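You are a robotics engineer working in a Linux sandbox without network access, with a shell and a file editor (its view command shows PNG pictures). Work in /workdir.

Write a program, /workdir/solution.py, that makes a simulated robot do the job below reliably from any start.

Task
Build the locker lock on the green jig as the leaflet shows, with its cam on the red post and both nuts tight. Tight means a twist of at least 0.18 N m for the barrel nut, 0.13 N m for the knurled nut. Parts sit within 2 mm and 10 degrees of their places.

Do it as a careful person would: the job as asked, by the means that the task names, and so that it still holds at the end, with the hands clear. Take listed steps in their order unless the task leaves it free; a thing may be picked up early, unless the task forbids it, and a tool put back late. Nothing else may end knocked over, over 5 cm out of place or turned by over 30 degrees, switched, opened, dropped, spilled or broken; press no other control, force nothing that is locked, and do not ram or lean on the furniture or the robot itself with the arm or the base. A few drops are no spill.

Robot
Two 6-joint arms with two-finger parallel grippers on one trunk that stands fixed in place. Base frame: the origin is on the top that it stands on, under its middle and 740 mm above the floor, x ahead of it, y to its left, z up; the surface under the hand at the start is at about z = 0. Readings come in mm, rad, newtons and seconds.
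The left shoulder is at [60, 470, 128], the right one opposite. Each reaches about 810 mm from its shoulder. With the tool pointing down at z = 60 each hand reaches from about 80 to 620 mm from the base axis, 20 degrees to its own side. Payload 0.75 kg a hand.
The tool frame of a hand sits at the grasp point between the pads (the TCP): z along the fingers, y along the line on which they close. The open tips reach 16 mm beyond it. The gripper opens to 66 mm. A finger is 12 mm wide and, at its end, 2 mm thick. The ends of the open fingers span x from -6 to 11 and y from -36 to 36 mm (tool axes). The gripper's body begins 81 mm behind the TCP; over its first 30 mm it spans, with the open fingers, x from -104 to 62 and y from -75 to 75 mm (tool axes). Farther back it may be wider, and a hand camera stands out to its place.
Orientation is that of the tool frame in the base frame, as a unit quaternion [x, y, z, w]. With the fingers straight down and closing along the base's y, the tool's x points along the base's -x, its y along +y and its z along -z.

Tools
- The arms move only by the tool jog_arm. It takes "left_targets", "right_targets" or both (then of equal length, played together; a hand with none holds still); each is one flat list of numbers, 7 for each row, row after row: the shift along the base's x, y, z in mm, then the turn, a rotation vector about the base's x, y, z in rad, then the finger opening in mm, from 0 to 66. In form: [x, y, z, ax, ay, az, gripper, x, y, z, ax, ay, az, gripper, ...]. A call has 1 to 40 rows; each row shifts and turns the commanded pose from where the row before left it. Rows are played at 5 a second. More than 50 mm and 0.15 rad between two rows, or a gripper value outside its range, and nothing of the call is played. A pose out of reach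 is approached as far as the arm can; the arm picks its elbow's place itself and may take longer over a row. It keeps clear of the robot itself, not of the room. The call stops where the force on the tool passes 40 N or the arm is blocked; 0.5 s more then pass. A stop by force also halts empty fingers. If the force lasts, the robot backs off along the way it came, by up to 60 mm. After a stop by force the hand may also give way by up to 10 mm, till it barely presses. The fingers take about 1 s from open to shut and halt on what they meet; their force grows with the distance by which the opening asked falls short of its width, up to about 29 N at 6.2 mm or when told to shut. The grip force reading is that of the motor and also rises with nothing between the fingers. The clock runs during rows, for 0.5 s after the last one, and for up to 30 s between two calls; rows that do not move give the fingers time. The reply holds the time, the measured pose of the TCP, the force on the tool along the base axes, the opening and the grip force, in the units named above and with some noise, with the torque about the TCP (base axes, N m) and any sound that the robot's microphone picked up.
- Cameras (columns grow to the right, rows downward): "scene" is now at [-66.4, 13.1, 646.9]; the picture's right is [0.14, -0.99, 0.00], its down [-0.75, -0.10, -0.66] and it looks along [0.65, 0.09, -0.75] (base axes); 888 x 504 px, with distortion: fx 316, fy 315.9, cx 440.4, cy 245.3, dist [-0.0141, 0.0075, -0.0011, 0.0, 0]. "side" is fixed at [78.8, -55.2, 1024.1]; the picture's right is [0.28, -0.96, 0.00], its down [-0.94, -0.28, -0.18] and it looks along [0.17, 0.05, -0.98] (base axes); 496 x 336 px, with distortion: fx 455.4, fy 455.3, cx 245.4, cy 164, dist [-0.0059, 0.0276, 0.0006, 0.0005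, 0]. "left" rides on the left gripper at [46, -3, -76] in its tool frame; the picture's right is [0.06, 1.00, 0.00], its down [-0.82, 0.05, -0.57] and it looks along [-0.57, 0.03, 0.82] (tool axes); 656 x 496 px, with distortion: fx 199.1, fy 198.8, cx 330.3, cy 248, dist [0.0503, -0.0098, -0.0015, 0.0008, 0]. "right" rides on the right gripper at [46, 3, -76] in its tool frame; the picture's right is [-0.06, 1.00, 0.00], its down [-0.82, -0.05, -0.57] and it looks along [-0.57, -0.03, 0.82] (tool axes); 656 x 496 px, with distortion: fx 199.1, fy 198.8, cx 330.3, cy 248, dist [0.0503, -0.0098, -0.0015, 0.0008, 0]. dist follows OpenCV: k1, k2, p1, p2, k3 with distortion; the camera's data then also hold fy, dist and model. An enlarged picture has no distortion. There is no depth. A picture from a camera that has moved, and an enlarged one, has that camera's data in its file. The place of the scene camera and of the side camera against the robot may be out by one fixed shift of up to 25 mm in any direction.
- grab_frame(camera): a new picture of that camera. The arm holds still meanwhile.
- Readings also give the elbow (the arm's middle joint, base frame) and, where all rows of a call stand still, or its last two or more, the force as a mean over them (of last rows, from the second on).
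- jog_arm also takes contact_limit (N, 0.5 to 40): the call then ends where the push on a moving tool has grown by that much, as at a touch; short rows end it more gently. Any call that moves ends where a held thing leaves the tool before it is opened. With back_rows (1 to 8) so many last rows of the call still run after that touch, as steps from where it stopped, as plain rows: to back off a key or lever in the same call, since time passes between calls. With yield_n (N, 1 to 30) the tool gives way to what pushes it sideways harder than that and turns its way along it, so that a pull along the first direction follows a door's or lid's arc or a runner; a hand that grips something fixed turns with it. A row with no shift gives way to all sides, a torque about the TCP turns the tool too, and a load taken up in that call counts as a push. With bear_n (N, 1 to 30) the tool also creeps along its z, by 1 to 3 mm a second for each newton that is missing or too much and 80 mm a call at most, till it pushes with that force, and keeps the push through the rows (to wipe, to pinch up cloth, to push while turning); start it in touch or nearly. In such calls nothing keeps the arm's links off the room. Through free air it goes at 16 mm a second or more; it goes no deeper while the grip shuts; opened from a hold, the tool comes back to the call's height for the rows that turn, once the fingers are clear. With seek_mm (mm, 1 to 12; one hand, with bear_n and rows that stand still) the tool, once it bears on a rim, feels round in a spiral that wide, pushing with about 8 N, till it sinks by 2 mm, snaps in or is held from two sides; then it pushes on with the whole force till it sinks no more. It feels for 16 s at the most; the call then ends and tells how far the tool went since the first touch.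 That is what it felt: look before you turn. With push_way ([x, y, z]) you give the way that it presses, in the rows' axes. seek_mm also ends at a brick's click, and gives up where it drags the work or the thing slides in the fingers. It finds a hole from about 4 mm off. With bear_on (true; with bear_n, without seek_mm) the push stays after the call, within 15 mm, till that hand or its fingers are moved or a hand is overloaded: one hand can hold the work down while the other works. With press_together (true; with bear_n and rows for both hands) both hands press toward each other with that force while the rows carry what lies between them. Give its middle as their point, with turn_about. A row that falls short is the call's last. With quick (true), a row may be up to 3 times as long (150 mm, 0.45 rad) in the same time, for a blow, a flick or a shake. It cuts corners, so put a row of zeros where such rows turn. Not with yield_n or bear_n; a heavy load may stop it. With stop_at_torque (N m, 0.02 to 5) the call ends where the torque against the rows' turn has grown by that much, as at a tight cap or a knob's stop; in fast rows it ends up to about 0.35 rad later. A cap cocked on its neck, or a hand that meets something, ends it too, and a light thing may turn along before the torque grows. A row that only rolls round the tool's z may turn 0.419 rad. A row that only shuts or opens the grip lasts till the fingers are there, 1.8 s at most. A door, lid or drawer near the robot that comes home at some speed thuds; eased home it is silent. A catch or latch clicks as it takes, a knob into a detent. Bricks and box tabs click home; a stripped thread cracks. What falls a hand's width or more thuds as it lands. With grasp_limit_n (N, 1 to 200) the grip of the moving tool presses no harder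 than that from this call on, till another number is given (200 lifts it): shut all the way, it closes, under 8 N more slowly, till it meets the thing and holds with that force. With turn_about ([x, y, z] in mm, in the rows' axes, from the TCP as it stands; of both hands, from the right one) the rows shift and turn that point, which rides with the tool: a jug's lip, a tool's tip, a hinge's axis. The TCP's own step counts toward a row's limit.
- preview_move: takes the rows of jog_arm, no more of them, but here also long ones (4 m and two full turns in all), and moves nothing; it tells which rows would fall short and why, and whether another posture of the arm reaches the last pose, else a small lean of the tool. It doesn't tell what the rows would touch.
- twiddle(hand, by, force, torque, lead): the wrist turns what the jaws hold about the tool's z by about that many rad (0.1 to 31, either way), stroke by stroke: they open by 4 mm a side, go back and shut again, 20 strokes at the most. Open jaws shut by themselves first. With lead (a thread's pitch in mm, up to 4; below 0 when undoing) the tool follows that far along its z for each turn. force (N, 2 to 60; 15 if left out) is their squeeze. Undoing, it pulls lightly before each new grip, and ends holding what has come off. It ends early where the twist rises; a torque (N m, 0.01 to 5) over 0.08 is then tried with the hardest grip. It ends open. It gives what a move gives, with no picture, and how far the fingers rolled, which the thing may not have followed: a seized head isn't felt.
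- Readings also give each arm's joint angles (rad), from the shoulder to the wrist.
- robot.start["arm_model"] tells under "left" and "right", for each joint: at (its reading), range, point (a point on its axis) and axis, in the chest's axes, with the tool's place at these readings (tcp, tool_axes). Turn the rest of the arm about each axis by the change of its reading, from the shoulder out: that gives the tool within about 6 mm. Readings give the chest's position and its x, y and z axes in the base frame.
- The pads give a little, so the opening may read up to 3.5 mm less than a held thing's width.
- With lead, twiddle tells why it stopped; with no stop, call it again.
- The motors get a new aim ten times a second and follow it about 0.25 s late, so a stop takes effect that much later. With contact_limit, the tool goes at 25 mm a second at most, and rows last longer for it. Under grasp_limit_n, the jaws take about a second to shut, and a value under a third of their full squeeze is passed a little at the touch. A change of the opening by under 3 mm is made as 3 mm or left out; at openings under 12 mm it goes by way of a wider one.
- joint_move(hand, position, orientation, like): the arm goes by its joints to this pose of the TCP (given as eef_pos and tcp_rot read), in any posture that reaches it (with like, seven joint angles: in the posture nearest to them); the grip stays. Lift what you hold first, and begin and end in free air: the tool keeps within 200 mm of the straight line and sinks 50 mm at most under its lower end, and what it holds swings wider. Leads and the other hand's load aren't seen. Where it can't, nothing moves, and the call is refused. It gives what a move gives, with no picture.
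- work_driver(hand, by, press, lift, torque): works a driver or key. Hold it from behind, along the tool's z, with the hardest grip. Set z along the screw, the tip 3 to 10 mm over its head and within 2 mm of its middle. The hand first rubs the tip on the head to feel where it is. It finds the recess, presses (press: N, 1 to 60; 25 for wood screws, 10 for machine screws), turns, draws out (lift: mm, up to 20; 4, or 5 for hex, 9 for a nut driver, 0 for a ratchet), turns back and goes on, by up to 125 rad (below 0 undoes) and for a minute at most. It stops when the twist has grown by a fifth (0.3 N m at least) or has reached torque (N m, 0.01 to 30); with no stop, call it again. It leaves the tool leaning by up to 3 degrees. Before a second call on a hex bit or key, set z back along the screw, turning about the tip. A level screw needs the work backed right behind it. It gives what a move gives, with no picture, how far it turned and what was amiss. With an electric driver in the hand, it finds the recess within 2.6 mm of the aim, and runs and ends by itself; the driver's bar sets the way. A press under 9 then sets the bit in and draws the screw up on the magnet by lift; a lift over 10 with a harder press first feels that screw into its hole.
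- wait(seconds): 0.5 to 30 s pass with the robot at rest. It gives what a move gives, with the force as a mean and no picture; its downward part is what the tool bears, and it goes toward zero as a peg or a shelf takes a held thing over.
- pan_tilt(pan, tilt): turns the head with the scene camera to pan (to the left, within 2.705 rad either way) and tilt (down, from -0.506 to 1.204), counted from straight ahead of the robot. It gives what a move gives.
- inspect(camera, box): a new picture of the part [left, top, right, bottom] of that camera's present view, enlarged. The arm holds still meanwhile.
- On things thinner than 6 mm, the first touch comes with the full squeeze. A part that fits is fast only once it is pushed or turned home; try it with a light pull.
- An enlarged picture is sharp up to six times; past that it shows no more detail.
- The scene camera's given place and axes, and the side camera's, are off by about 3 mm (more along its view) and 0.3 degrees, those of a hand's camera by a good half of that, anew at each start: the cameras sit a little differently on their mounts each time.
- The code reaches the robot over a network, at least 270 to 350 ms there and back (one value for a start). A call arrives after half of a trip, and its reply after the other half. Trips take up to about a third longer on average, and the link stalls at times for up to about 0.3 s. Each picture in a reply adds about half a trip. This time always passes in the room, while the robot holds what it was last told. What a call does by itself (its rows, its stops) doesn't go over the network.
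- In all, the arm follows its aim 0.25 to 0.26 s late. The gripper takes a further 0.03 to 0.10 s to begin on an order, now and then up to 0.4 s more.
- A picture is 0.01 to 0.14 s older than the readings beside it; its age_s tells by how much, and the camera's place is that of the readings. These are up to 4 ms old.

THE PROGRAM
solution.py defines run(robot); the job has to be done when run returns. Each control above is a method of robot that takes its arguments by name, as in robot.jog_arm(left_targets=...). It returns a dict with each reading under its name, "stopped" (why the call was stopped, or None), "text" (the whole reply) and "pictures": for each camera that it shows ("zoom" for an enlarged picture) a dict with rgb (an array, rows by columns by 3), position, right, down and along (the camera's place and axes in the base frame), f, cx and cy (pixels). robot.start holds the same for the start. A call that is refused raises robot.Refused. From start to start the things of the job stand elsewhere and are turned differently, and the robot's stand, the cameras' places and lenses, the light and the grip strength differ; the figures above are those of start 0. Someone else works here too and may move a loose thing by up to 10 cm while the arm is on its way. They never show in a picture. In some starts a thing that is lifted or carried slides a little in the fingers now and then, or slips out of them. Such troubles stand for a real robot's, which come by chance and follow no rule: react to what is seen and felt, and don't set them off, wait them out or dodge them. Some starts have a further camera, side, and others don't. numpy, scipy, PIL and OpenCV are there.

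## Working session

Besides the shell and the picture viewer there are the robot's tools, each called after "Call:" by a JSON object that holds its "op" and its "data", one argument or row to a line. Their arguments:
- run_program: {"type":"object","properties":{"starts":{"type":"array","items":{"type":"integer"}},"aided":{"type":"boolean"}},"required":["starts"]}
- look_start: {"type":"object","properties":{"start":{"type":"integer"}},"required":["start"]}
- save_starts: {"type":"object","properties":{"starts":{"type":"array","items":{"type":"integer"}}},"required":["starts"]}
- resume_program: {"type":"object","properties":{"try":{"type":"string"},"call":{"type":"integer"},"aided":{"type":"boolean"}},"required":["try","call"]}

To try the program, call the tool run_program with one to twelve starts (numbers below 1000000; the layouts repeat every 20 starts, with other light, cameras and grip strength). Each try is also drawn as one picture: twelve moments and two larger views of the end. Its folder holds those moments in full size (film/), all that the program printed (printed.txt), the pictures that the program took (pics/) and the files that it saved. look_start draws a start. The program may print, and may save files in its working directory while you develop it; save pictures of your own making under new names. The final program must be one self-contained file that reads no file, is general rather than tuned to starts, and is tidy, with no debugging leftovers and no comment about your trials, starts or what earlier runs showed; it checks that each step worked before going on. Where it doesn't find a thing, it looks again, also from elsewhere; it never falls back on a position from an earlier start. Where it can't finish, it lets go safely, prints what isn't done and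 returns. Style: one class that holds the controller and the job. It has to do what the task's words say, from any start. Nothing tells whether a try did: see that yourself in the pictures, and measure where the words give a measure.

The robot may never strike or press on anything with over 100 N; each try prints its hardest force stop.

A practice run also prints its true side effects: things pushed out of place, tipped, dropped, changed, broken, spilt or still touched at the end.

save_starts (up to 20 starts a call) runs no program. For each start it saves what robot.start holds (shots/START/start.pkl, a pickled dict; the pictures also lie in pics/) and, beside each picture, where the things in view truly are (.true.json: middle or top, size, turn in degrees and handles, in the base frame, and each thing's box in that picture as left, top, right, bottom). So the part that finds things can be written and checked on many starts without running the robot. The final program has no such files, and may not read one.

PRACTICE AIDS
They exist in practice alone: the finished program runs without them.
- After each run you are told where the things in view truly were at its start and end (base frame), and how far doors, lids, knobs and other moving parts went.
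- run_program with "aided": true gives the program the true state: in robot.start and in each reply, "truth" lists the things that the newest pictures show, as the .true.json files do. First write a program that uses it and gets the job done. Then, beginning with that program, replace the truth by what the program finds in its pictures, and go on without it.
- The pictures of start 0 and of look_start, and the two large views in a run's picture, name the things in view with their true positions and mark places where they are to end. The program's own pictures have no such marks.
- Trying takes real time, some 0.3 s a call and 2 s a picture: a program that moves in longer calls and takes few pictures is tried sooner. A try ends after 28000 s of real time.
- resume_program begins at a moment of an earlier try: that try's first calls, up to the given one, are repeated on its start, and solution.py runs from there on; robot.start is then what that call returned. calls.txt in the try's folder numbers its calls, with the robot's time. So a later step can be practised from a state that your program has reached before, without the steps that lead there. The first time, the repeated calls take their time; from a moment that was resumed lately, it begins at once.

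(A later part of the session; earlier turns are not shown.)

```bash
cd /workdir; cat src/e_class.py src/f_plan.py
```

```text
# ---------------------------------------------------------------- the job

HOVER = 42  # how far back from a grip the hand looks and waits
STUD = 63.1  # the height of the lock's top
ABOVE = 73  # the height at which a part is brought over the lock
SEATED = 1.4  # how far from its seat a part that sits right may seem
PADS = 3.5  # how much less than a held part's width the opening may read
ROLL_FRICTION = 0.05  # the wrist's own share of a torque reading, in N m
TURN_WEIGHT = np.repeat([1, 60], 3)  # makes one measure, in mm, of a shift and a turn


class LockBuilder:
    """Controls both arms and builds the lock.

    Poses are in the jig's frame unless said otherwise. A step that goes wrong raises RuntimeError.
    """

    def __init__(self, robot):
        self.robot = robot
        self.cameras = {name: make_view(picture) for name, picture in robot.start["pictures"].items()}
        self.head, self.scene_base = self.cameras["scene"].frame, np.eye(4)
        self.arms = [self.make_arm(hand) for hand in ("left", "right")]
        self.room, self.stand, self.leaflets, self.boards, self.stands = [], [], [], [], []
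        self.lying, self.fitted = {}, []
        self.fitter, self.upset, self.tried, self.mistaken = None, False, [], []
        self.read(robot.start)
        for arm in self.arms:
            arm.command = arm.reading
            arm.mount = arm.given_mount = inv(arm.reading) @ self.cameras[arm.hand].frame

    def make_arm(self, hand):
        return Record(hand=hand, side=1 if hand == "left" else -1, chain=make_chain(self.robot.start, hand),
                      base=np.eye(4), offsets=np.zeros(6), bias=np.zeros(6), opening=66.0,
                      sightings=[], tips=[], table=np.zeros(2), part=None, grip=np.eye(4), parked=False)

    # ------------------------------------------------------------ moving

    def read(self, reply):
        for arm in self.arms:
            turn = Rotation.from_quat(reply[arm.hand + "_tcp_rot"]).as_rotvec()
            arm.reading = pose(reply[arm.hand + "_eef_pos"], turn)
            joints = np.array(reply[arm.hand + "_joint angles"])[JOINTS]
            frame, rates = forward(arm.chain, joints)
            trust = rates.T / np.repeat([0.06, 0.0008], 3) ** 2
            arm.joints = joints + np.linalg.solve(trust @ rates + np.eye(6) / 0.0006 ** 2,
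                                                  trust @ gap(frame, arm.reading))
            arm.width = reply[arm.hand + "_grip_width"]
        return reply

    def tool(self, arm, joints=None):
        """Where the tool truly is at the present readings, or at the given ones."""
        return arm.base @ forward(arm.chain, (arm.joints if joints is None else joints) + arm.offsets)[0]

    def rates(self, arm, tip):
        rates = forward(arm.chain, arm.joints + arm.offsets, tip)[1]
        return np.kron(np.eye(2), arm.base[:3, :3]) @ rates

    def solve(self, arm, target):
        """The readings at which the tool truly is at the target, or None if it is out of reach."""
        chain, target = arm.chain, inv(arm.base) @ target
        before, after = chain.tool[:3, 3] - chain.points[WAIST], target[:3, 3] - chain.points[WAIST]
        swing = np.arctan2(np.cross(before, after) @ chain.axes[WAIST], before[:2] @ after[:2])
        joints = np.array([chain.zero[WAIST] + swing, 0.3, 1.6, 0, 1.2, 0])
        joints[ROLL] = arm.side * yaw_of(inv(target) @ forward(chain, joints)[0])
        joints = inverse(chain, target, joints)
        missed = norm(gap(forward(chain, joints)[0], target))
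        joints = wrap(joints - arm.offsets)
        inside = (joints > chain.limits[:, 0] + 0.06) & (joints < chain.limits[:, 1] - 0.06)
        return joints if missed < 0.01 and inside.all() and joints[ELBOW] > 0.3 and joints[WRIST] > 0.2 else None

    def jog(self, arm, steps, **options):
        """Plays steps of the commanded pose and keeps track of it."""
        rows = [value for step in steps for value in (*step.tolist(), arm.opening)]
        reply = self.read(self.robot.jog_arm(**{arm.hand + "_targets": rows}, **options))
        if said(reply): dbg('SAID', said(reply))  #D
        stopped = reply["stopped"] or ("out of reach" if "out of reach" in reply["text"] else "")
        arm.parked = False
        for step in steps:
            arm.command = moved(arm.command, step)
        if stopped:
            arm.command = forward(arm.chain, self.aim(arm, arm.joints))[0]
        if arm.part and ("left the tool" in stopped or arm.width < arm.part.width - PADS):
            part, arm.part = arm.part, None
            raise RuntimeError(f"the {part.name} slipped out of the fingers")
        if stopped and "torque grew" not in stopped:
            raise RuntimeError(f"the {arm.hand} arm did not get there: {stopped}")
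        return reply

    def play(self, arm, aims, **options):
        """Sends the arm through these commanded joint angles."""
        steps, command = [], arm.command
        for aim in aims:
            step = gap(command, forward(arm.chain, aim)[0])
            count = int(max(norm(step[:3]) / 48, norm(step[3:]) / 0.145)) + 1
            for _ in range(count):
                steps.append(np.r_[(step[:3] / count).round(1), (step[3:] / count).round(3)])
                command = moved(command, steps[-1])
        for first in range(0, len(steps), 40):
            self.jog(arm, steps[first:first + 40], **options)

    def roll(self, arm, angle, pace=0.4, **options):
        """Rolls the tool about its own axis."""
        count = int(abs(angle) / pace) + 1
        step = np.r_[0, 0, 0, arm.command[:3, 2] * angle / count].round(4)
        return self.jog(arm, [step] * count, **options)

    def reset_command(self, arm):
        """Gives the arm, in free air, a command that is known: the one that keeps it where it is."""
        aim = self.aim(arm, arm.joints)
        arm.command = forward(arm.chain, aim)[0]
        self.read(self.robot.joint_move(hand=arm.hand, position=arm.command[:3, 3].tolist(),
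                                        orientation=Rotation.from_matrix(arm.command[:3, :3]).as_quat().tolist(),
                                        like=np.insert(aim, 2, 0).tolist()))

    def aim(self, arm, joints, change=0):
        """The command that, against sag and friction, brings the joints there by this change or holds them."""
        wrist = apply(forward(arm.chain, joints)[0], (0, 0, -200)) - arm.chain.points[SHOULDER]
        sag = np.array([0, norm(wrist[:2]) * 4.7e-5, 0.0095, 0, 0, 0])
        return joints - sag + arm.bias + np.sign(change) * FRICTION

    def learn(self, arm, goal, gain):
        """Corrects the commands by how far the joints have come to rest from their goal."""
        arm.bias = np.clip(arm.bias + gain * np.clip(goal - arm.joints, -0.006, 0.006), -0.02, 0.02)

    def route(self, arm, goals, pace):
        """Joint angles along straight lines through the postures, at most pace mm apart."""
        if any(goal is None for goal in goals):
            raise RuntimeError(f"a pose is out of the {arm.hand} arm's reach")
        path = []
        for start, end in zip([arm.joints, *goals], goals):
            first, last = forward(arm.chain, start)[0], forward(arm.chain, end)[0]
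            turn = np.abs(end - start)[[WAIST, FOREARM, ROLL]].sum()
            count = int(max(norm((last - first)[:3, 3]) / pace, turn / 0.12, norm((last - first)[:3, 2]) / 0.06)) + 1
            for share in np.arange(1, count + 1) / count:
                joints = start + share * (end - start)
                frame = forward(arm.chain, joints)[0]
                frame[:3, 3] = first[:3, 3] + share * (last - first)[:3, 3]
                path.append(inverse(arm.chain, frame, joints))
        return path

    def follow(self, arm, path):
        ways, aims = np.zeros(6), []
        for before, joints in zip([arm.joints, *path], path):
            ways = np.clip(ways + joints - before, -0.003, 0.003)
            aims.append(self.aim(arm, joints, np.fix(ways / 0.002)))
        self.play(arm, aims + aims[-1:] * 2)
        self.learn(arm, path[-1], 0.1)
        dbg('  glide', len(aims), d6(gap(self.tool(arm, path[-1]), self.tool(arm))), (arm.bias * 1000).round())  #D

    def glide(self, arm, *targets, pace=20):
        """Moves the tool along straight lines through the poses."""
        self.follow(arm, self.route(arm, [self.solve(arm, target) for target in targets], pace))

    def correction(self, arm, target, tip, slack=0.25):
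        """The change of as few joints as will do that brings the tip frame to the target."""
        error, rates = gap(self.tool(arm) @ tip, target), self.rates(arm, tip)
        if norm(error * TURN_WEIGHT) > 45:
            raise RuntimeError(f"the {arm.hand} hand is far from where it should be")
        change = np.linalg.solve(rates, error)
        rest = [joint for joint in (ELBOW, FOREARM) if abs(change[joint]) < 0.016]
        used = [WAIST, SHOULDER, WRIST, ROLL]
        instead = np.linalg.solve(rates[[0, 1, 2, 5]][:, used], rates[[0, 1, 2, 5]][:, rest] @ change[rest])
        if np.abs(instead).max() < 0.045:
            change[used] += instead
            change[rest] = 0
        effects = np.abs(change) * np.maximum(norm(rates[:3].T), 30) * (1, 0.5, 1, 1, 1, 1)
        return np.where(effects > slack, change, 0)

    def steer(self, arm, target, tip=np.eye(4), slack=0.5):
        """Nudges the joints in free air till the tip frame, which rides with the tool, is at the target."""
        for attempt in range(8):
            error = gap(self.tool(arm) @ tip, target)
            if max(norm(error[:2]), abs(error[2]) / 1.5, 25 * norm(error[3:])) < slack * (1 + attempt / 10):
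                break
            change = self.correction(arm, target, tip)
            goal = arm.joints + change
            self.play(arm, [self.aim(arm, goal, change)])
            self.learn(arm, goal, 0.15)
            dbg('  steer', (change * 1000).round(), ((arm.joints - goal) * 1000).round(), d6(gap(target, self.tool(arm) @ tip)))  #D

    def sink(self, arm, target, tip=np.eye(4)):
        """Lowers the tip frame in small steps to the target, or till something bears it."""
        stalls = 0
        while (height := (self.tool(arm) @ tip - target)[2, 3]) > 0.5 and stalls < 2:
            step = min(height + 0.3, 2.0 + stalls)
            change = self.correction(arm, rise(height - step) @ target, tip)
            self.play(arm, [self.aim(arm, arm.joints + change, change)])
            stalls = stalls + 1 if (self.tool(arm) @ tip - target)[2, 3] > height - 0.35 else 0
            dbg('  sink', (change * 1000).round(), d6(gap(target, self.tool(arm) @ tip)), self.robot.last[arm.hand + '_force'][2])  #D

    def set_jaws(self, arm, opening, **options):
        arm.opening = float(np.clip(opening, 0, 66))
        self.play(arm, [self.aim(arm, arm.joints)] * (4 if opening else 7), **options)

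    # ------------------------------------------------------------ keeping clear

    def loose(self, but=None):
        return [(part.model, self.lying[part.name]) for part in PARTS if part.name in self.lying and part is not but]

    def lock(self, but=None):
        return [(JIG, np.eye(4))] + [thing for part, thing in zip(PARTS, self.fitted) if part is not but]

    def obstacles(self, but=None):
        return self.room + self.stand + self.leaflets + self.boards + self.stands + self.lock() + self.loose(but)

    def shoulder(self, arm):
        return apply(arm.base, arm.chain.points[SHOULDER])

    def crowding(self, arm, postures, points=((0, 0, -60),), room=5.0):
        """How near the arm comes to things in these postures: a cost, and the least distance to spare.

        The points, in the tool frame, stand for the fingers and what they hold, and should have that much room.
        """
        shoulder, tips, links, own = self.shoulder(arm), [], [], []
        for joints in postures:
            tool = self.tool(arm, joints)
            hand, wrist = apply(tool, HAND_POINTS), apply(tool, (0, 0, -200))
            out = unit((wrist - shoulder) * (1, 1, 0))
            upper = np.sin(joints[SHOULDER]) * out + np.cos(joints[SHOULDER]) * UP
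            elbow = shoulder + 300 * upper - 20 * out
            corners = elbow + np.outer((-50, 50), np.cross(UP, out))
            tips.append(apply(tool, points))
            links.append(np.vstack([hand, corners, np.linspace(wrist, elbow, 8)[:6]]))
            own.append(norm(hand - shoulder - np.outer(((hand - shoulder) @ upper).clip(0, 300), upper)) - 50)
        things = self.obstacles()
        tips = distance(things, np.array(tips))
        links = np.hstack([distance(things, np.array(links)) - np.r_[[6] * (len(HAND_POINTS) + 2), [45] * 6], own])
        costs = (np.maximum(room - tips, 0) ** 2).sum(1) / room ** 2 + np.maximum(15 - links.min(1), 0) ** 2 / 40
        return costs.max(), min(tips.min(), links.min())

    def permitted(self, arm, postures):
        """Whether the robot, which keeps well off its own body, lets the arm take these postures."""
        hands = np.array([apply(self.tool(arm, joints), [*HAND_POINTS, UP]) for joints in postures])
        if distance(self.stand, hands).min() > 70:
            return True
        lead = np.linspace(arm.joints, postures[0], 7)[1:-1]
        postures = [*lead, *postures[::len(postures) // 30 + 1]]
        frames = [arm.command] + [forward(arm.chain, joints)[0] for joints in postures]
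        rows = [value for pair in zip(frames, frames[1:]) for value in (*gap(*pair).tolist(), arm.opening)]
        text = self.robot.preview_move(**{arm.hand + "_targets": rows})["text"]
        if 'short' in text: dbg('PREVIEW', len(postures), text[:200])  #D
        return not any(f" {row} (row" in text for row in range(len(lead) + 1, len(frames)))

    def reachable(self, arm, target):
        joints = self.solve(arm, target)
        return joints is not None and self.crowding(arm, [joints])[1] > -2 and self.permitted(arm, [joints])

    def via(self, arm, joints, height, radii):
        """A posture near this one with the tool straight down, at least that high, and between the radii."""
        shoulder, place = self.shoulder(arm) * (1, 1, 0), self.tool(arm, joints)[:3, 3]
        out = place * (1, 1, 0) - shoulder
        place = shoulder + unit(out) * np.clip(norm(out), *radii) + max(place[2], height) * UP
        result = self.solve(arm, pose(place, (0, 0, np.arctan2(out[1], out[0]))) @ DOWN)
        return None if result is None else np.r_[result[:ROLL], joints[ROLL]]

    def travel(self, arm, target):
        """Takes the tool to the target on the lowest clear way: straight, or on an arc about the waist."""
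        if arm.parked:
            self.reset_command(arm)
        goal, points = self.solve(arm, target), finger_points(max(arm.opening, arm.width))[::3]
        if arm.part:
            points = np.vstack([points, apply(arm.grip, arm.part.points)])
        ways = []
        for height, radii in ((0, None), (65, (230, 560)), (110, (280, 550)), (110, (280, 330)), (170, (280, 520)),
                              (170, (280, 330))):
            vias = [self.via(arm, joints, height, radii) for joints in (arm.joints, goal)] if radii else []
            if all(via is not None for via in vias):
                path = self.route(arm, [*(np.linspace(*vias, 5) if vias else ()), goal], 30)
                cost, spare = self.crowding(arm, path, points, 12.0)
                ways.append((cost + 30 * (not self.permitted(arm, path)), spare, path))
                if ways[-1][0] <= self.crowding(arm, [arm.joints, goal], points, 12.0)[0] + 0.05:
                    break
        cost, spare, path = min(ways, key=lambda way: way[0])
        dbg('  travel', arm.hand, len(ways), cost, spare)  #D
        if spare < min(self.crowding(arm, [arm.joints], points)[1], 0) - 8:
            raise RuntimeError(f"the {arm.hand} arm has no clear way")
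        self.follow(arm, path)

    def park(self, *arms):
        for arm in arms:
            if not arm.parked:
                self.travel(arm, arm.base @ pose((345, 470 * arm.side, 175)) @ DOWN)
                arm.parked = True

    def make_way(self, arm):
        self.park(*(other for other in self.arms if other is not arm))

    # ------------------------------------------------------------ seeing

    def view(self, arm, points):
        """An enlarged picture of the points, from the arm's hand camera or, with no arm, the scene camera."""
        camera = arm.hand if arm else "scene"
        whole = self.cameras[camera]
        whole.frame = self.tool(arm) @ arm.mount if arm else self.scene_base @ self.head
        pixels = np.clip(project(whole, points), 0, whole.size)
        half = whole.size / 2 * max((np.ptp(pixels, axis=0) / whole.size).max(), 1 / 4 if arm else 1 / 6)
        middle = np.clip((pixels.min(0) + pixels.max(0)) / 2, half, whole.size - half)
        box = np.r_[middle - half, middle + half].round(2).tolist()
        view = make_view(self.robot.inspect(camera=camera, box=box)["pictures"]["zoom"])
        view.frame = whole.frame
        return view

    def overview(self, arm, low, high):
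        """A top view of the table between two corners, made of four enlarged pictures."""
        xs, ys = np.linspace(low, high, 3).T
        return top_view([self.view(arm, [(x, y, 0) for x in xs[i:i + 2] for y in ys[j:j + 2]])
                         for i in (1, 0) for j in (0, 1)], low, high)

    def screens(self, arm, but=None):
        """What may stand between a camera and the thing that it looks for."""
        things = self.lock(but) + self.loose(but)
        if arm:
            things += [(FINGERS[side], self.tool(arm) @ pose((0, side * arm.width / 2, 0))) for side in (-1, 1)]
        return things

    def turn_head(self, pan, tilt):
        self.read(self.robot.pan_tilt(pan=pan, tilt=tilt))
        self.head = make_view(self.robot.grab_frame(camera="scene")["pictures"]["scene"]).frame

    def find_jig(self):
        """Finds the jig by its red post, and makes its frame the one that counts."""
        for pan, tilt in ((0, 1.1), (0.45, 1.0), (-0.45, 1.0)):
            self.turn_head(pan, tilt)
            top = self.overview(None, (0, -400), (600, 400))
            red = likeness(tints(top.image, top.table), (1.0, 0.0)) * top.seen
            for pixel, _ in peaks(cv2.GaussianBlur(red, (0, 0), 5), 12, 25):
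                post = on_level(top, pixel, 35)
                guesses = [pose(post) @ spin(turn * DEG) @ pose((-48, 0, -35)) for turn in range(0, 360, 6)]
                found = search(self.view(None, around(post, 110)), JIG, guesses, 25, (20, 20, 20, 1e-4, 1e-4, 0.1),
                               shrink=4)
                dbg('jig', show(found.pose), found.score)  #D
                if found.score > 0.45:
                    self.scene_base = inv(found.pose)
                    for arm in self.arms:
                        arm.base = rise(found.pose[2, 3]) @ self.scene_base
                    return
        raise RuntimeError("the jig is nowhere to be seen")

    def furnish(self):
        """Places the robot's stand and the bounds of the bench: its top, its sides, and the stock at its back."""
        left, right = (self.shoulder(arm) * (1, 1, 0) for arm in self.arms)
        base = pose((left + right) / 2, (0, 0, np.arctan2(right[0] - left[0], left[1] - right[1]))) @ pose((-60, 0, 0))
        self.stand = [(model, base @ frame) for model, frame in STAND]
        self.room = [(BLOCK, np.eye(4)), (BLOCK, pose((1295, 0, 135))),
                     (BLOCK, pose((0, max(left[1] + 125, 605), 0), (np.pi / 2, 0, 0))),
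                     (BLOCK, pose((0, min(right[1] - 175, -655), 0), (-np.pi / 2, 0, 0)))]

    def find_leaflet(self):
        view = self.view(None, [(x, y, z) for x, z in ((90, 0), (330, 270)) for y in (-340, 340)])
        guesses = [pose((x, y, 0), (0, 0, turn * DEG)) @ LEAFLET_LEAN
                   for x in (130, 170, 210) for y in (-80, 0, 80) for turn in range(-18, 19, 3)]
        found = search(view, LEAFLET, guesses, 60, (20, 20, 10, 0.01, 0.02, 0.05), shrink=3, tries=10)
        self.leaflets = [(LEAFLET, found.pose)] if found.score > 0.45 else []
        dbg('leaflet', found.score, show(found.pose))  #D

    def find_boards(self, top):
        self.boards = []
        wood = likeness(tints(top.image, top.table), (0.19, -0.12)) * open_ground(top, self.leaflets + self.stand, [])
        for pixel, height in peaks(cv2.GaussianBlur(wood.astype(np.float32), (0, 0), 30), 3, 130):
            middle = on_level(top, pixel, 10) * (1, 1, 0)
            found = search(top, BOARD, [pose(middle, (0, 0, turn * DEG)) for turn in range(0, 180, 3)], 60,
                           (9, 9, 0.1, 1e-4, 1e-4, 0.1))
            dbg('board', height, found.score, show(found.pose))  #D
            if found.score > 0.45:
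                self.boards.append((BOARD, found.pose))

    def sight_jig(self, arm):
        view, fingers = self.view(arm, around((5, 0, 10), 95)), self.screens(arm)[1:]
        spread = (15, 15, 15, 0.1, 0.1, 0.1)
        found = search(view, JIG, [spin(turn * DEG) for turn in range(-12, 13, 4)], 45, spread, fingers, shrink=4)
        found = fit(view, JIG, found.pose, spread, fingers, (12, 6, 3, 2))
        dbg('sight', arm.hand, show(found.pose), found.score)  #D
        if found.score > 0.42:
            arm.sightings.append((arm.joints, inv(view.frame) @ found.pose))
            tips = search(view, FINGERTIPS, [self.tool(arm)], 8, (3, 3, 3, 1e-4, 1e-4, 1e-4))
            dbg('sight tips', tips.score, d6(gap(self.tool(arm), tips.pose))[:3])  #D
            if tips.score > 0.65:
                arm.tips.append((inv(view.frame) @ tips.pose)[:3, 3])
            arm.table = np.median(tints(view.image[::6, ::6], 0), (0, 1))
            self.adjust(arm)

    def adjust(self, arm):
        """Finds the joints' offsets, the camera's mount and the arm's base from how it saw jig and fingers."""
        doubts = np.array([1e-5, 0.004, 0.004, 0.05, 0.05, 0.05, 2.5, 2.5, 2.5, 0.002, 0.002, 0.002])

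        def misfit(values):
            arm.offsets, arm.mount = values[:6], moved(arm.given_mount, values[6:12])
            arm.base = pose((*values[12:14], 0), (0, 0, values[14]))
            errors = [gap(np.eye(4), self.tool(arm, joints) @ arm.mount @ seen) for joints, seen in arm.sightings]
            tips = apply(arm.mount, np.median(arm.tips, 0)) / (0.15, 0.15, 0.25) if arm.tips else []
            return np.r_[(errors / np.repeat([0.2, 0.003], 3)).ravel(), tips, values[:12] / doubts]

        misfit(least_squares(misfit, np.r_[np.zeros(12), arm.base[:2, 3], yaw_of(arm.base)], method="lm").x)

    def calibrate(self, arm):
        """Looks at the jig from several postures to learn where the hand truly is."""
        self.make_way(arm)
        side, arm.sightings, arm.opening = arm.side, [], 66.0
        stations = [pose((0, 70 * side, 125)), pose((0, 0, 110), (-0.3 * side, 0.2, 0)), rise(90),
                    rise(85) @ spin(-1.4 * side), rise(90) @ spin(-2.6 * side)]
        for station in stations + [pose((-20, 35 * side, 0)) @ station for station in stations]:
            if len(arm.sightings) < 5 and self.reachable(arm, station @ DOWN):
                self.travel(arm, station @ DOWN)
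                self.sight_jig(arm)
        dbg('calibrated', arm.hand, len(arm.sightings), arm.offsets * 1000, d6(gap(arm.given_mount, arm.mount)), show(arm.base))  #D
        if len(arm.sightings) < 3:
            raise RuntimeError(f"the {arm.hand} hand's camera does not see the jig")

    def support(self, view, point):
        """Where the line of sight through the point meets the table or what stands on it."""
        spots = on_level(view, project(view, point), np.arange(60.5, -1, -1)[:, None])
        things = self.room[:1] + self.boards + self.stands + self.lock()
        return spots[np.argmax(distance(things, spots) < 0)] + UP / 2

    def settle(self, view, part, place):
        """The place, moved along the line of sight till the part rests on something."""
        foot = apply(place, part.middle)
        foot[2] = apply(place, part.points)[:, 2].min()
        height = self.support(view, foot)[2]
        height += part.stand if abs(height - BOARD.height) < 1 else 0
        return pose(on_level(view, project(view, foot), height) - foot) @ place

    def find_part(self, arm, top, part):
        """Looks closely at the places of the top view that look most like the part.

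        Of those that fit, a place that has proved wrong before counts for less.
        """
        mask = open_ground(top, self.leaflets + self.stand + self.loose(), self.boards + self.lock())
        fits, highest = [Record(score=0.0)], 0.0
        for pixel, height in peaks(promise_of(top, part.tint, mask), 8, int(1.5 * part.size)):
            highest = max(highest, height)
            if height < 0.012 or (best(fits).score > 0.5 and (height < 0.4 * highest or len(fits) > 3)):
                break
            guess = self.settle(top, part, pose(on_level(top, pixel, 10) - part.middle))
            view = self.view(arm, around(apply(guess, part.middle), 2 * part.size + 10))
            found = recognise(view, part, guess, part.size + 4, self.screens(arm) + self.boards, unsure=1.5)
            like = tint_match(view, part, found.pose, top.table)
            place, score = self.settle(view, part, found.pose), found.score * (0.5 + 0.5 * like)
            misses = sum(norm((apply(place, part.middle) - spot)[:2]) < 12 for spot in self.mistaken)
            fits.append(Record(pose=place, score=score * (score > 0.36 + 0.04 * min(misses, 3)) * 0.7 ** misses))
            dbg('  cand', part.name, f'{height:.3f}', found.score, like, off(self, part, fits[-1].pose))  #D
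        if best(fits).score:
            self.lying[part.name] = best(fits).pose
        dbg('found', part.name, best(fits).score, off(self, part, best(fits).pose) if part.name in self.lying else 'NOTHING')  #D

    def find_parts(self, arm, top):
        """Looks for the loose parts that are not known, those of a plain colour last."""
        for part in sorted(PARTS[len(self.fitted):], key=lambda part: (norm(part.tint) < 0.3, -part.width)):
            if part.name not in self.lying:
                self.find_part(arm, top, part)
        snap('top', top, self.loose() + self.boards + self.leaflets + self.stand)  #D

    def survey(self):
        """Finds the loose things anew with the scene camera. Those that it cannot see keep their places."""
        self.park(*self.arms)
        known, self.lying = self.lying, {}
        self.find_leaflet()
        top = self.overview(None, (-330, -520), (300, 500))
        self.find_boards(top)
        self.find_parts(None, top)
        self.lying = known | self.lying

    def locate(self, part):
        """Makes sure that the part's place is known. What the scene camera misses, the hands look for."""
        if part.name not in self.lying:
            self.survey()
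        for arm in self.arms:
            stations = [(np.array([85, 45 * arm.side, 110]), 1.5)] + [
                (self.shoulder(arm) * (1, 1, 0) + radius * heading(-arm.side * swing) + 200 * UP, swing)
                for swing, radius in ((1.5, 290), (1.1, 440), (0.5, 300))]
            for place, swing in stations:
                station = pose(place, (0, 0, -arm.side * swing)) @ DOWN
                if part.name not in self.lying and self.reachable(arm, station):
                    self.make_way(arm)
                    arm.opening = 66.0
                    self.travel(arm, station)
                    self.find_parts(arm, self.overview(arm, place[:2] - 260, place[:2] + 260))
        if part.name not in self.lying:
            raise RuntimeError(f"the {part.name} is nowhere to be seen")
```

```bash
cd /workdir; sed -n 1,310p src/g_job.py
```

```text
    # ------------------------------------------------------------ picking

    def look_for(self, arm, part):
        """Places the part anew by the hand camera, and with it the loose things close by."""
        place = self.lying.pop(part.name)
        middle = apply(place, part.middle)
        view = self.view(arm, around(middle, part.size + 24))
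        found = recognise(view, part, place, 18, self.screens(arm) + self.boards, heights=(-8, 0, 8))
        points = apply(found.pose, part.points)
        self.boards = [(BOARD, self.sight_board(arm, frame, points)) for _, frame in self.boards]
        dbg('look', part.name, found.score, 'like', tint_match(view, part, found.pose, arm.table), 'rest', distance(self.obstacles(), points).min(), show(found.pose), d6(gap(place, found.pose))[:3], off(self, part, found.pose)); snap('look', view, [(part.model, found.pose)], self.screens(arm))  #D
        if (found.score * (0.7 + 0.3 * tint_match(view, part, found.pose, arm.table)) < 0.4
                or not -8 < distance(self.obstacles(), points).min() < 14):
            self.mistaken.append(middle)
            raise RuntimeError(f"the {part.name} is not where it was")
        for other in PARTS:
            known = self.lying.get(other.name)
            if known is not None and distance([(other.model, known)], points).min() < 20:
                near = recognise(view, other, known, 6, self.screens(arm, other) + [(part.model, found.pose)], unsure=2)
                if near.score > 0.5 and norm(apply(near.pose - known, other.middle)) < 6:
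                    self.lying[other.name] = near.pose
        self.lying[part.name] = found.pose

    def sight_board(self, arm, frame, points):
        """The board's pose, set right by the hand camera if the points lie low beside it."""
        if points[:, 2].min() < BOARD.height - 2 and distance([(BOARD, frame)], points).min() < 18:
            view = self.view(arm, apply(frame, BOARD.points))
            found = search(view, BOARD, [frame], 7, (5, 5, 0.5, 0.002, 0.002, 0.03), self.screens(arm))
            dbg('sight board', found.score, d6(gap(frame, found.pose))); snap('board', view, [(BOARD, found.pose)], self.screens(arm))  #D
            if found.score > 0.45:
                return found.pose
        return frame

    def look_again(self, arm, part, place, radius, spread):
        """The best fit of the part close to the place, in a new picture of the hand camera."""
        view = self.view(arm, around(apply(place, part.middle), part.size + radius + 3))
        found = search(view, part.model, [place], radius, spread, self.screens(arm, part))
        snap('again', view, [(part.model, found.pose)], self.screens(arm))  #D
        if found.score < 0.55:
            found = best([found, recognise(view, part, place, radius + 3, self.screens(arm, part), (-4, 0, 4), 3.0)])
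        dbg('again', part.name, found.score, show(found.pose), d6(gap(place, found.pose)))  #D
        return found

    def grasps(self, part, place):
        """The ways to grip the part, each with a cost that grows as it serves less well for fitting it."""
        rounds = np.arctan2(place[2, 1], place[2, 0]) * (tilt_of(place) > 0.06) + np.arange(24) * 15 * DEG
        turns = [(0, turn) for turn in (rounds if part.jaws is None else np.multiply(part.jaws, DEG))]
        if part.model is BARREL:
            turns += [(6, turn) for turn in rounds if abs(np.sin(turn)) > 0.7]
        for (cost, turn), pitch in product(turns, (0, 15, 28, 40, 50, 58, 65, 72, 85, 100, 120, 140, 160)):
            cost += pitch / 4 + 10 * (pitch > (0 if part.pitch else 32)) + 8 * (pitch > 72)
            for signed in {pitch, -pitch}:
                grip = make_grip(part, turn, signed * DEG)
                lean = tilt_of(place @ inv(grip) @ DOWN) / DEG
                for extra, narrow in ((14, 0), (9, 1.5), (6, 4)) if lean < 52 else ():
                    yield Record(cost=cost + narrow + (lean / 30) ** 2, grip=grip, shift=np.zeros(3),
                                 openings=(part.width + extra, part.width))

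    def drags(self, part, place):
        """The ways to draw the part into the open with the shut fingertips, set on it or into its hole."""
        things, points, middle = self.obstacles(part), apply(place, part.points), apply(place, part.middle)
        foot = np.r_[middle[:2], points[:, 2].min()]
        funnel = np.vstack([around(foot + up * UP, part.width / 2 + out, 16)
                            for up, out in ((11, 10), (20, 16), (30, 20), (45, 28), (95, 85))])
        shifts = np.vstack([around((0, 0, 0), length, 16) for length in (20, 32)])
        swept = points + 2 * UP + shifts[:, None, None] * np.linspace(0.2, 1, 5)[:, None, None]
        costs = (np.maximum(10 - distance(things, funnel + shifts[:, None]), 0).sum(1) / 15
                 + 3 * np.maximum(-distance(things, swept), 0).max((1, 2)))
        leans = [np.zeros(3), *(lean for angle in (0.35, 0.65, 0.9) for lean in around((0, 0, 0), angle))]
        if part.model is BARREL and abs(place[2, 2]) > 0.6:
            middle = apply(place, (0, 0, part.model.height * (place[2, 2] > 0)))
        for spot in (middle, *around(middle, 0.35 * part.width, 6)):
            apart = norm((points - spot)[:, :2])
            top = points[apart < apart.min() + 5, 2].max()
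            spot = np.r_[spot[:2], max(top - 3 - 1.5 * (apart.min() > 5), foot[2] - 0.5)]
            for lean, turn in product(leans, np.arange(8) * np.pi / 4):
                tool = pose(spot, lean) @ spin(turn) @ DOWN
                tool = tool @ pose((-3.3 + np.clip(20 * tool[2, 0], -4, 4), 0, -16))
                for k in np.argsort(costs)[:2]:
                    cost = costs[k] + 8 * norm(lean) + norm((spot - middle)[:2]) / 2
                    yield Record(cost=cost, grip=inv(tool) @ place, shift=shifts[k], openings=(0,))

    def choose(self, part, ways, arms, most):
        """The best way of taking hold of the part, with its arm; None if the lack of room adds most to its cost."""
        place, plan = self.lying[part.name], None
        things = [thing for thing in self.obstacles(part) if distance([thing], place[:3, 3]) < 130]
        rest = distance(things, apply(place, part.points)).min()
        place = rise(-max(rest, -3) * (rest < 2.5)) @ place
        points = apply(place, part.points)
        floor = points[:, 2].min()

        def room(tools, fingers, lowest):
            """The fingers' distances from things. The floor is kept out by raising them to at least so high."""
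            spots = np.array([apply(tool, fingers) for tool in tools])
            return distance(things, np.maximum(spots, (-np.inf, -np.inf, floor + lowest)))

        ways = sorted(ways(part, place), key=lambda way: way.cost)
        most += ways[0].cost if ways else 0
        for way in ways:
            if way.cost > most:
                break
            target = place @ inv(way.grip)
            fingers = finger_points(*way.openings)
            dig = floor - apply(target, fingers)[:, 2].min()
            cost = way.cost + 1.5 * max(dig + 1, 0)
            if dig > 4.4 or cost > most or room([target], fingers[::7], 1).min() < 0.3:
                continue
            frames = [target, target @ rise(-HOVER), pose(way.shift) @ target @ rise(0 if way.shift.any() else -20)]
            cost += (np.maximum(1 - room(frames, fingers, 5) / 5, 0) ** 2).sum(1).max()
            for arm in arms if cost < most and room(frames, fingers, 1).min() > 0.3 else ():
                total = cost + self.effort(arm, frames, points, most - cost)
                if total < most:
                    most, plan = total, Record(**vars(way) | {"arm": arm, "cost": total})
        return plan

    def effort(self, arm, frames, points, most):
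        """What it costs the arm to work at the first tool pose and from the second, and to see the points."""
        radius = norm((apply(frames[0], (0, 0, -200)) - self.shoulder(arm))[:2])
        cost = max(radius - 500, 220 - radius, 0) / 25 + 0.5 * arm.parked + sum(
            6 for other, tried in self.tried if other is arm and norm(gap(tried, frames[0]) * TURN_WEIGHT) < 20)
        postures = [self.solve(arm, frame) if cost < most else None for frame in frames]
        if any(joints is None for joints in postures):
            return np.inf
        near = norm((self.tool(arm) - frames[1])[:3, 3]) < 40
        cost += 1.6 * abs(postures[0][ROLL] - arm.joints[ROLL]) if near else 0.4 * abs(postures[0][ROLL])
        if cost < most:
            eye = (frames[0] @ rise(-20) @ arm.mount)[:3, 3]
            unseen = np.any([hidden(model, apply(inv(frame), points + UP), apply(inv(frame), eye), 0)
                             for model, frame in self.lock()], 0).mean()
            crowding, spare = self.crowding(arm, postures)
            cost += 20 * unseen ** 2 + crowding + 10 * max(-spare, 0) if spare > -2 else np.inf
        deeper = postures[0] + 0.15 * (postures[0] - postures[1])
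        return cost if cost < most and self.permitted(arm, [postures[1], deeper]) else np.inf

    def plan_pick(self, part, arms):
        """The best grip on the part or, where there is too little room or grips keep failing, the best drag."""
        bearable = 46 - 10 * len(self.tried)
        plan = (self.choose(part, self.grasps, arms, bearable) or self.choose(part, self.drags, arms, 60)
                or self.choose(part, self.grasps, arms, 150))
        if not plan:
            self.mistaken.append(apply(self.lying.pop(part.name), part.middle))
            raise RuntimeError(f"there is no room to get at the {part.name}")
        plan.target = self.lying[part.name] @ inv(plan.grip)
        dbg('plan', part.name, plan.arm.hand, plan.cost, 'open', plan.openings[0], 'pitch', tilt_of(plan.grip @ DOWN) / DEG, 'tool', show(plan.target @ DOWN), plan.shift if plan.shift.any() else '')  #D
        return plan

    def way_out(self, arm):
        """The shift to the side that frees the part just gripped from under what is above it."""
        shifts = [np.zeros(3), *(shift for length in (5, 11, 20) for shift in around((0, 0, 0), length))]
        ways = np.array([[shift / 2 + 3 * UP] + [shift + up * UP for up in range(3, 38, 2)] for shift in shifts])
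        points = apply(self.held(arm), arm.part.points)
        if distance(self.obstacles(), points + ways[0, :, None]).min() > 0.7:
            return shifts[0]
        points = np.vstack([points, apply(self.tool(arm), finger_points(arm.width)[::3])])
        rubs = np.maximum(1 - distance(self.obstacles(), points + ways[:, :, None]), 0).sum((1, 2))
        return shifts[np.argmin(rubs + 0.05 * norm(shifts))]

    def approach(self, part):
        """Brings the fingertips down to the part, looking on the way. Returns the plan for it."""
        plan = self.plan_pick(part, self.arms)
        arm = plan.arm
        self.make_way(arm)
        for _ in range(3):
            arm.opening = min(plan.openings[0] + 12, 66)
            self.travel(arm, plan.target @ rise(-HOVER))
            self.look_for(arm, part)
            plan = self.plan_pick(part, [arm])
            if norm(gap(self.tool(arm), plan.target @ rise(-HOVER)) * TURN_WEIGHT) < 25:
                break
        self.tried.append((arm, plan.target))
        arm.opening, place = plan.openings[0], self.lying[part.name]
        self.glide(arm, plan.target @ rise(3 - HOVER), plan.target @ rise(-11), pace=10)
        lean = 0.05 if tilt_of(place) > 0.06 else 0.003
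        found = self.look_again(arm, part, place, 3, (2, 2, 1.5, lean, lean, 0.05))
        seen = found.pose @ spin(self.idle_turn(part, inv(found.pose) @ place))
        shift = apply(seen - place, part.middle)
        if found.score > 0.35 and norm(shift) < 5:
            place = self.lying[part.name] = seen if norm(gap(place, seen)[3:]) < 0.2 else pose(shift) @ place
        elif arm.opening:
            raise RuntimeError(f"the {part.name} has moved")
        self.steer(arm, rise(4) @ place @ inv(plan.grip) @ rise(0 if arm.opening else -3), slack=1.0)
        self.sink(arm, place @ inv(plan.grip))
        return plan

    def pick(self, part):
        """Picks the part up, first drawing it into the open if need be. Returns the arm that holds it."""
        for _ in range(5):
            self.locate(part)
            plan = self.approach(part)
            arm, place = plan.arm, self.lying[part.name]
            if not plan.shift.any():
                break
            self.glide(arm, pose(plan.shift) @ place @ inv(plan.grip), pace=3)
            self.glide(arm, self.tool(arm) @ rise(-HOVER), pace=8)
            self.lying[part.name], self.tried = pose(0.6 * plan.shift) @ place, self.tried[-1:]
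        else:
            raise RuntimeError(f"the {part.name} does not come into the open")
        self.set_jaws(arm, 0, grasp_limit_n=200)
        dbg('width', arm.width, d6(gap(plan.grip, inv(self.tool(arm)) @ place)))  #D
        if not part.width - PADS < arm.width < np.ptp(apply(plan.grip, part.points)[:, 1]) + 2.5:
            raise RuntimeError(f"the jaws missed the {part.name}")
        arm.part, arm.grip = part, inv(self.tool(arm)) @ self.lying.pop(part.name)
        arm.grip[1, 3] = plan.grip[1, 3]
        aside = pose(self.way_out(arm) + UP) @ self.tool(arm)
        dbg('aside', (aside - self.tool(arm))[:3, 3])  #D
        self.glide(arm, aside, rise(HOVER - 5) @ aside, pace=8)
        if part.stand and abs(place[2, 3] - BOARD.height - part.stand) < 2:
            self.stands.append((part.model, rise(-part.model.height - 1) @ place))
        self.check_grip(arm)
        self.tried = []
        return arm

    def idle_turn(self, part, frame):
        """The turn about the part's axis that is nearest to the frame's and leaves the part looking the same."""
        return yaw_of(frame) - (wrap(yaw_of(frame), part.period) if part.period else 0)

    def held(self, arm):
        return self.tool(arm) @ arm.grip

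    def check_grip(self, arm):
        """Finds how the part now lies in the fingers."""
        part, place = arm.part, self.held(arm)
        found = self.look_again(arm, part, place, 5, (2, 2, 1.5, 0.08, 0.08, 0.08))
        if found.score < 0.35:
            raise RuntimeError(f"the {part.name} cannot be made out in the fingers")
        arm.grip = inv(self.tool(arm)) @ found.pose @ spin(self.idle_turn(part, inv(found.pose) @ place))

    def release(self, arm):
        """Lets go, draws back a little, and returns where the part was."""
        place, arm.part = self.held(arm), None
        self.set_jaws(arm, arm.width + 12)
        self.glide(arm, self.tool(arm) @ rise(-10), pace=5)
        return place

    def resting_poses(self, arm):
        """Tool poses, with their costs, that put the held part down on a free place: upright, or else on its side."""
        part, shoulder, things = arm.part, self.shoulder(arm), self.obstacles()[1:]
        spots = lattice((-200, 200), (-420, 420), (5, 5))[::2]
        radii = norm((spots - shoulder)[:, :2])
        costs = (np.maximum(75 - distance(things, spots), 0) / 4 + np.maximum(np.abs(radii - 310) - 40, 0) / 20
                 + np.maximum(shoulder[0] - 60 - spots[:, 0], 0) / 10 + norm(spots - self.held(arm)[:3, 3]) / 150)
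        costs += sum(20 * (norm((spots - tried[:3, 3])[:, :2]) < 60) for _, tried in self.tried)
        upright = np.arctan2(-arm.grip[0, 2], -arm.grip[2, 2])
        topple = np.arctan2(part.points[:, 1].max(), part.middle[2]) / DEG
        tilts = [(15 * share, share * topple) for share in (0, 0.23, 0.46, 0.7)] + [(30, 100), (33, 115)]
        for _ in range(5):
            spot = np.argmin(costs)
            for cost, tilt in tilts:
                lean = np.sign(upright) * tilt * DEG - upright
                for turn in np.arange(12) * 30 * DEG if abs(lean) < 56 * DEG else ():
                    tool = spin(turn) @ DOWN @ pose(turn=(0, lean, 0))
                    lowest = apply(tool, np.vstack([apply(arm.grip, part.points), finger_points(arm.width)]))[:, 2].min()
                    shift = (spots[spot] - apply(tool @ arm.grip, part.middle)) * (1, 1, 0) - lowest * UP
                    outward = (tool @ arm.grip)[:2, 2] @ (spots[spot] - shoulder)[:2] / radii[spot]
                    yield costs[spot] + cost - 3 * outward * (tilt > 90), pose(shift) @ tool
            costs[norm(spots - spots[spot]) < 60] += 50

    def set_down(self, arm):
        """Puts the held part on the table, where it can be gripped better."""
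        part, least, target = arm.part, np.inf, None
        for cost, tool in sorted(self.resting_poses(arm), key=lambda option: option[0]):
            if cost > least:
                break
            postures = [self.solve(arm, frame) for frame in (rise(2.5) @ tool, rise(HOVER) @ tool, tool @ rise(-HOVER))]
            if all(joints is not None for joints in postures):
                crowding, spare = self.crowding(arm, postures, finger_points(arm.width + 12), 2.0)
                cost += crowding + 0.3 * np.abs(postures[0] - arm.joints).sum()
                if spare > 0 and cost < least and self.permitted(arm, postures):
                    least, target = cost, tool
        if target is None:
            raise RuntimeError(f"there is no place to put the {part.name} down")
        dbg('setdown', least, show(target @ DOWN), 'part', show(target @ arm.grip))  #D
        self.tried.append((arm, target))
        self.travel(arm, rise(HOVER) @ target)
        self.glide(arm, rise(6) @ target, pace=7)
        self.sink(arm, rise(-1) @ target)
        self.tried = []
        found = self.look_again(arm, part, self.release(arm), 10, (2, 2, 3, 0.05, 0.05, 0.08))
        self.glide(arm, self.tool(arm) @ rise(10 - HOVER), pace=10)
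        if found.score > 0.45:
            self.lying[part.name] = found.pose

    # ------------------------------------------------------------ fitting

    def stroke_range(self, arm, part):
        """The widest range of wrist turns, counted in the sense that tightens, that is free over the lock."""
        joints = self.solve(arm, rise(part.seat + part.pinch[2] + part.reach[2]) @ DOWN)
        if joints is None:
            raise RuntimeError(f"the lock is out of the {arm.hand} arm's reach")
        runs = [[]]
        for turn in np.linspace(-2.8, 2.8, 29):
            postures = [np.r_[joints[:ROLL], -arm.side * turn]]
            if self.crowding(arm, postures)[1] > 3 and self.permitted(arm, postures):
                runs[-1].append(turn)
            else:
                runs.append([])
        turns = max(runs, key=len)
        if len(turns) < 10:
            raise RuntimeError(f"there is no room to turn the {part.name}")
        return turns[0], turns[-1]

    def plan_fit(self, arm):
        """The held part's place in the lock, turned as suits the arm best; None if this grip will not do."""
        part, pitch = arm.part, tilt_of(arm.grip @ DOWN)
        centred = pitch < 4 * DEG and norm(arm.grip[:2, 3]) < 1.6
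        if pitch > 32 * DEG or arm.width > part.width + 2 or part.pitch and not centred:
            return None
        roll = -arm.side * (self.stroke_range(arm, part)[0] + 0.5) if part.pitch else 0
        least, result = np.inf, None
        for turn in np.arange(0, 359 * DEG, part.period or 30 * DEG):
```

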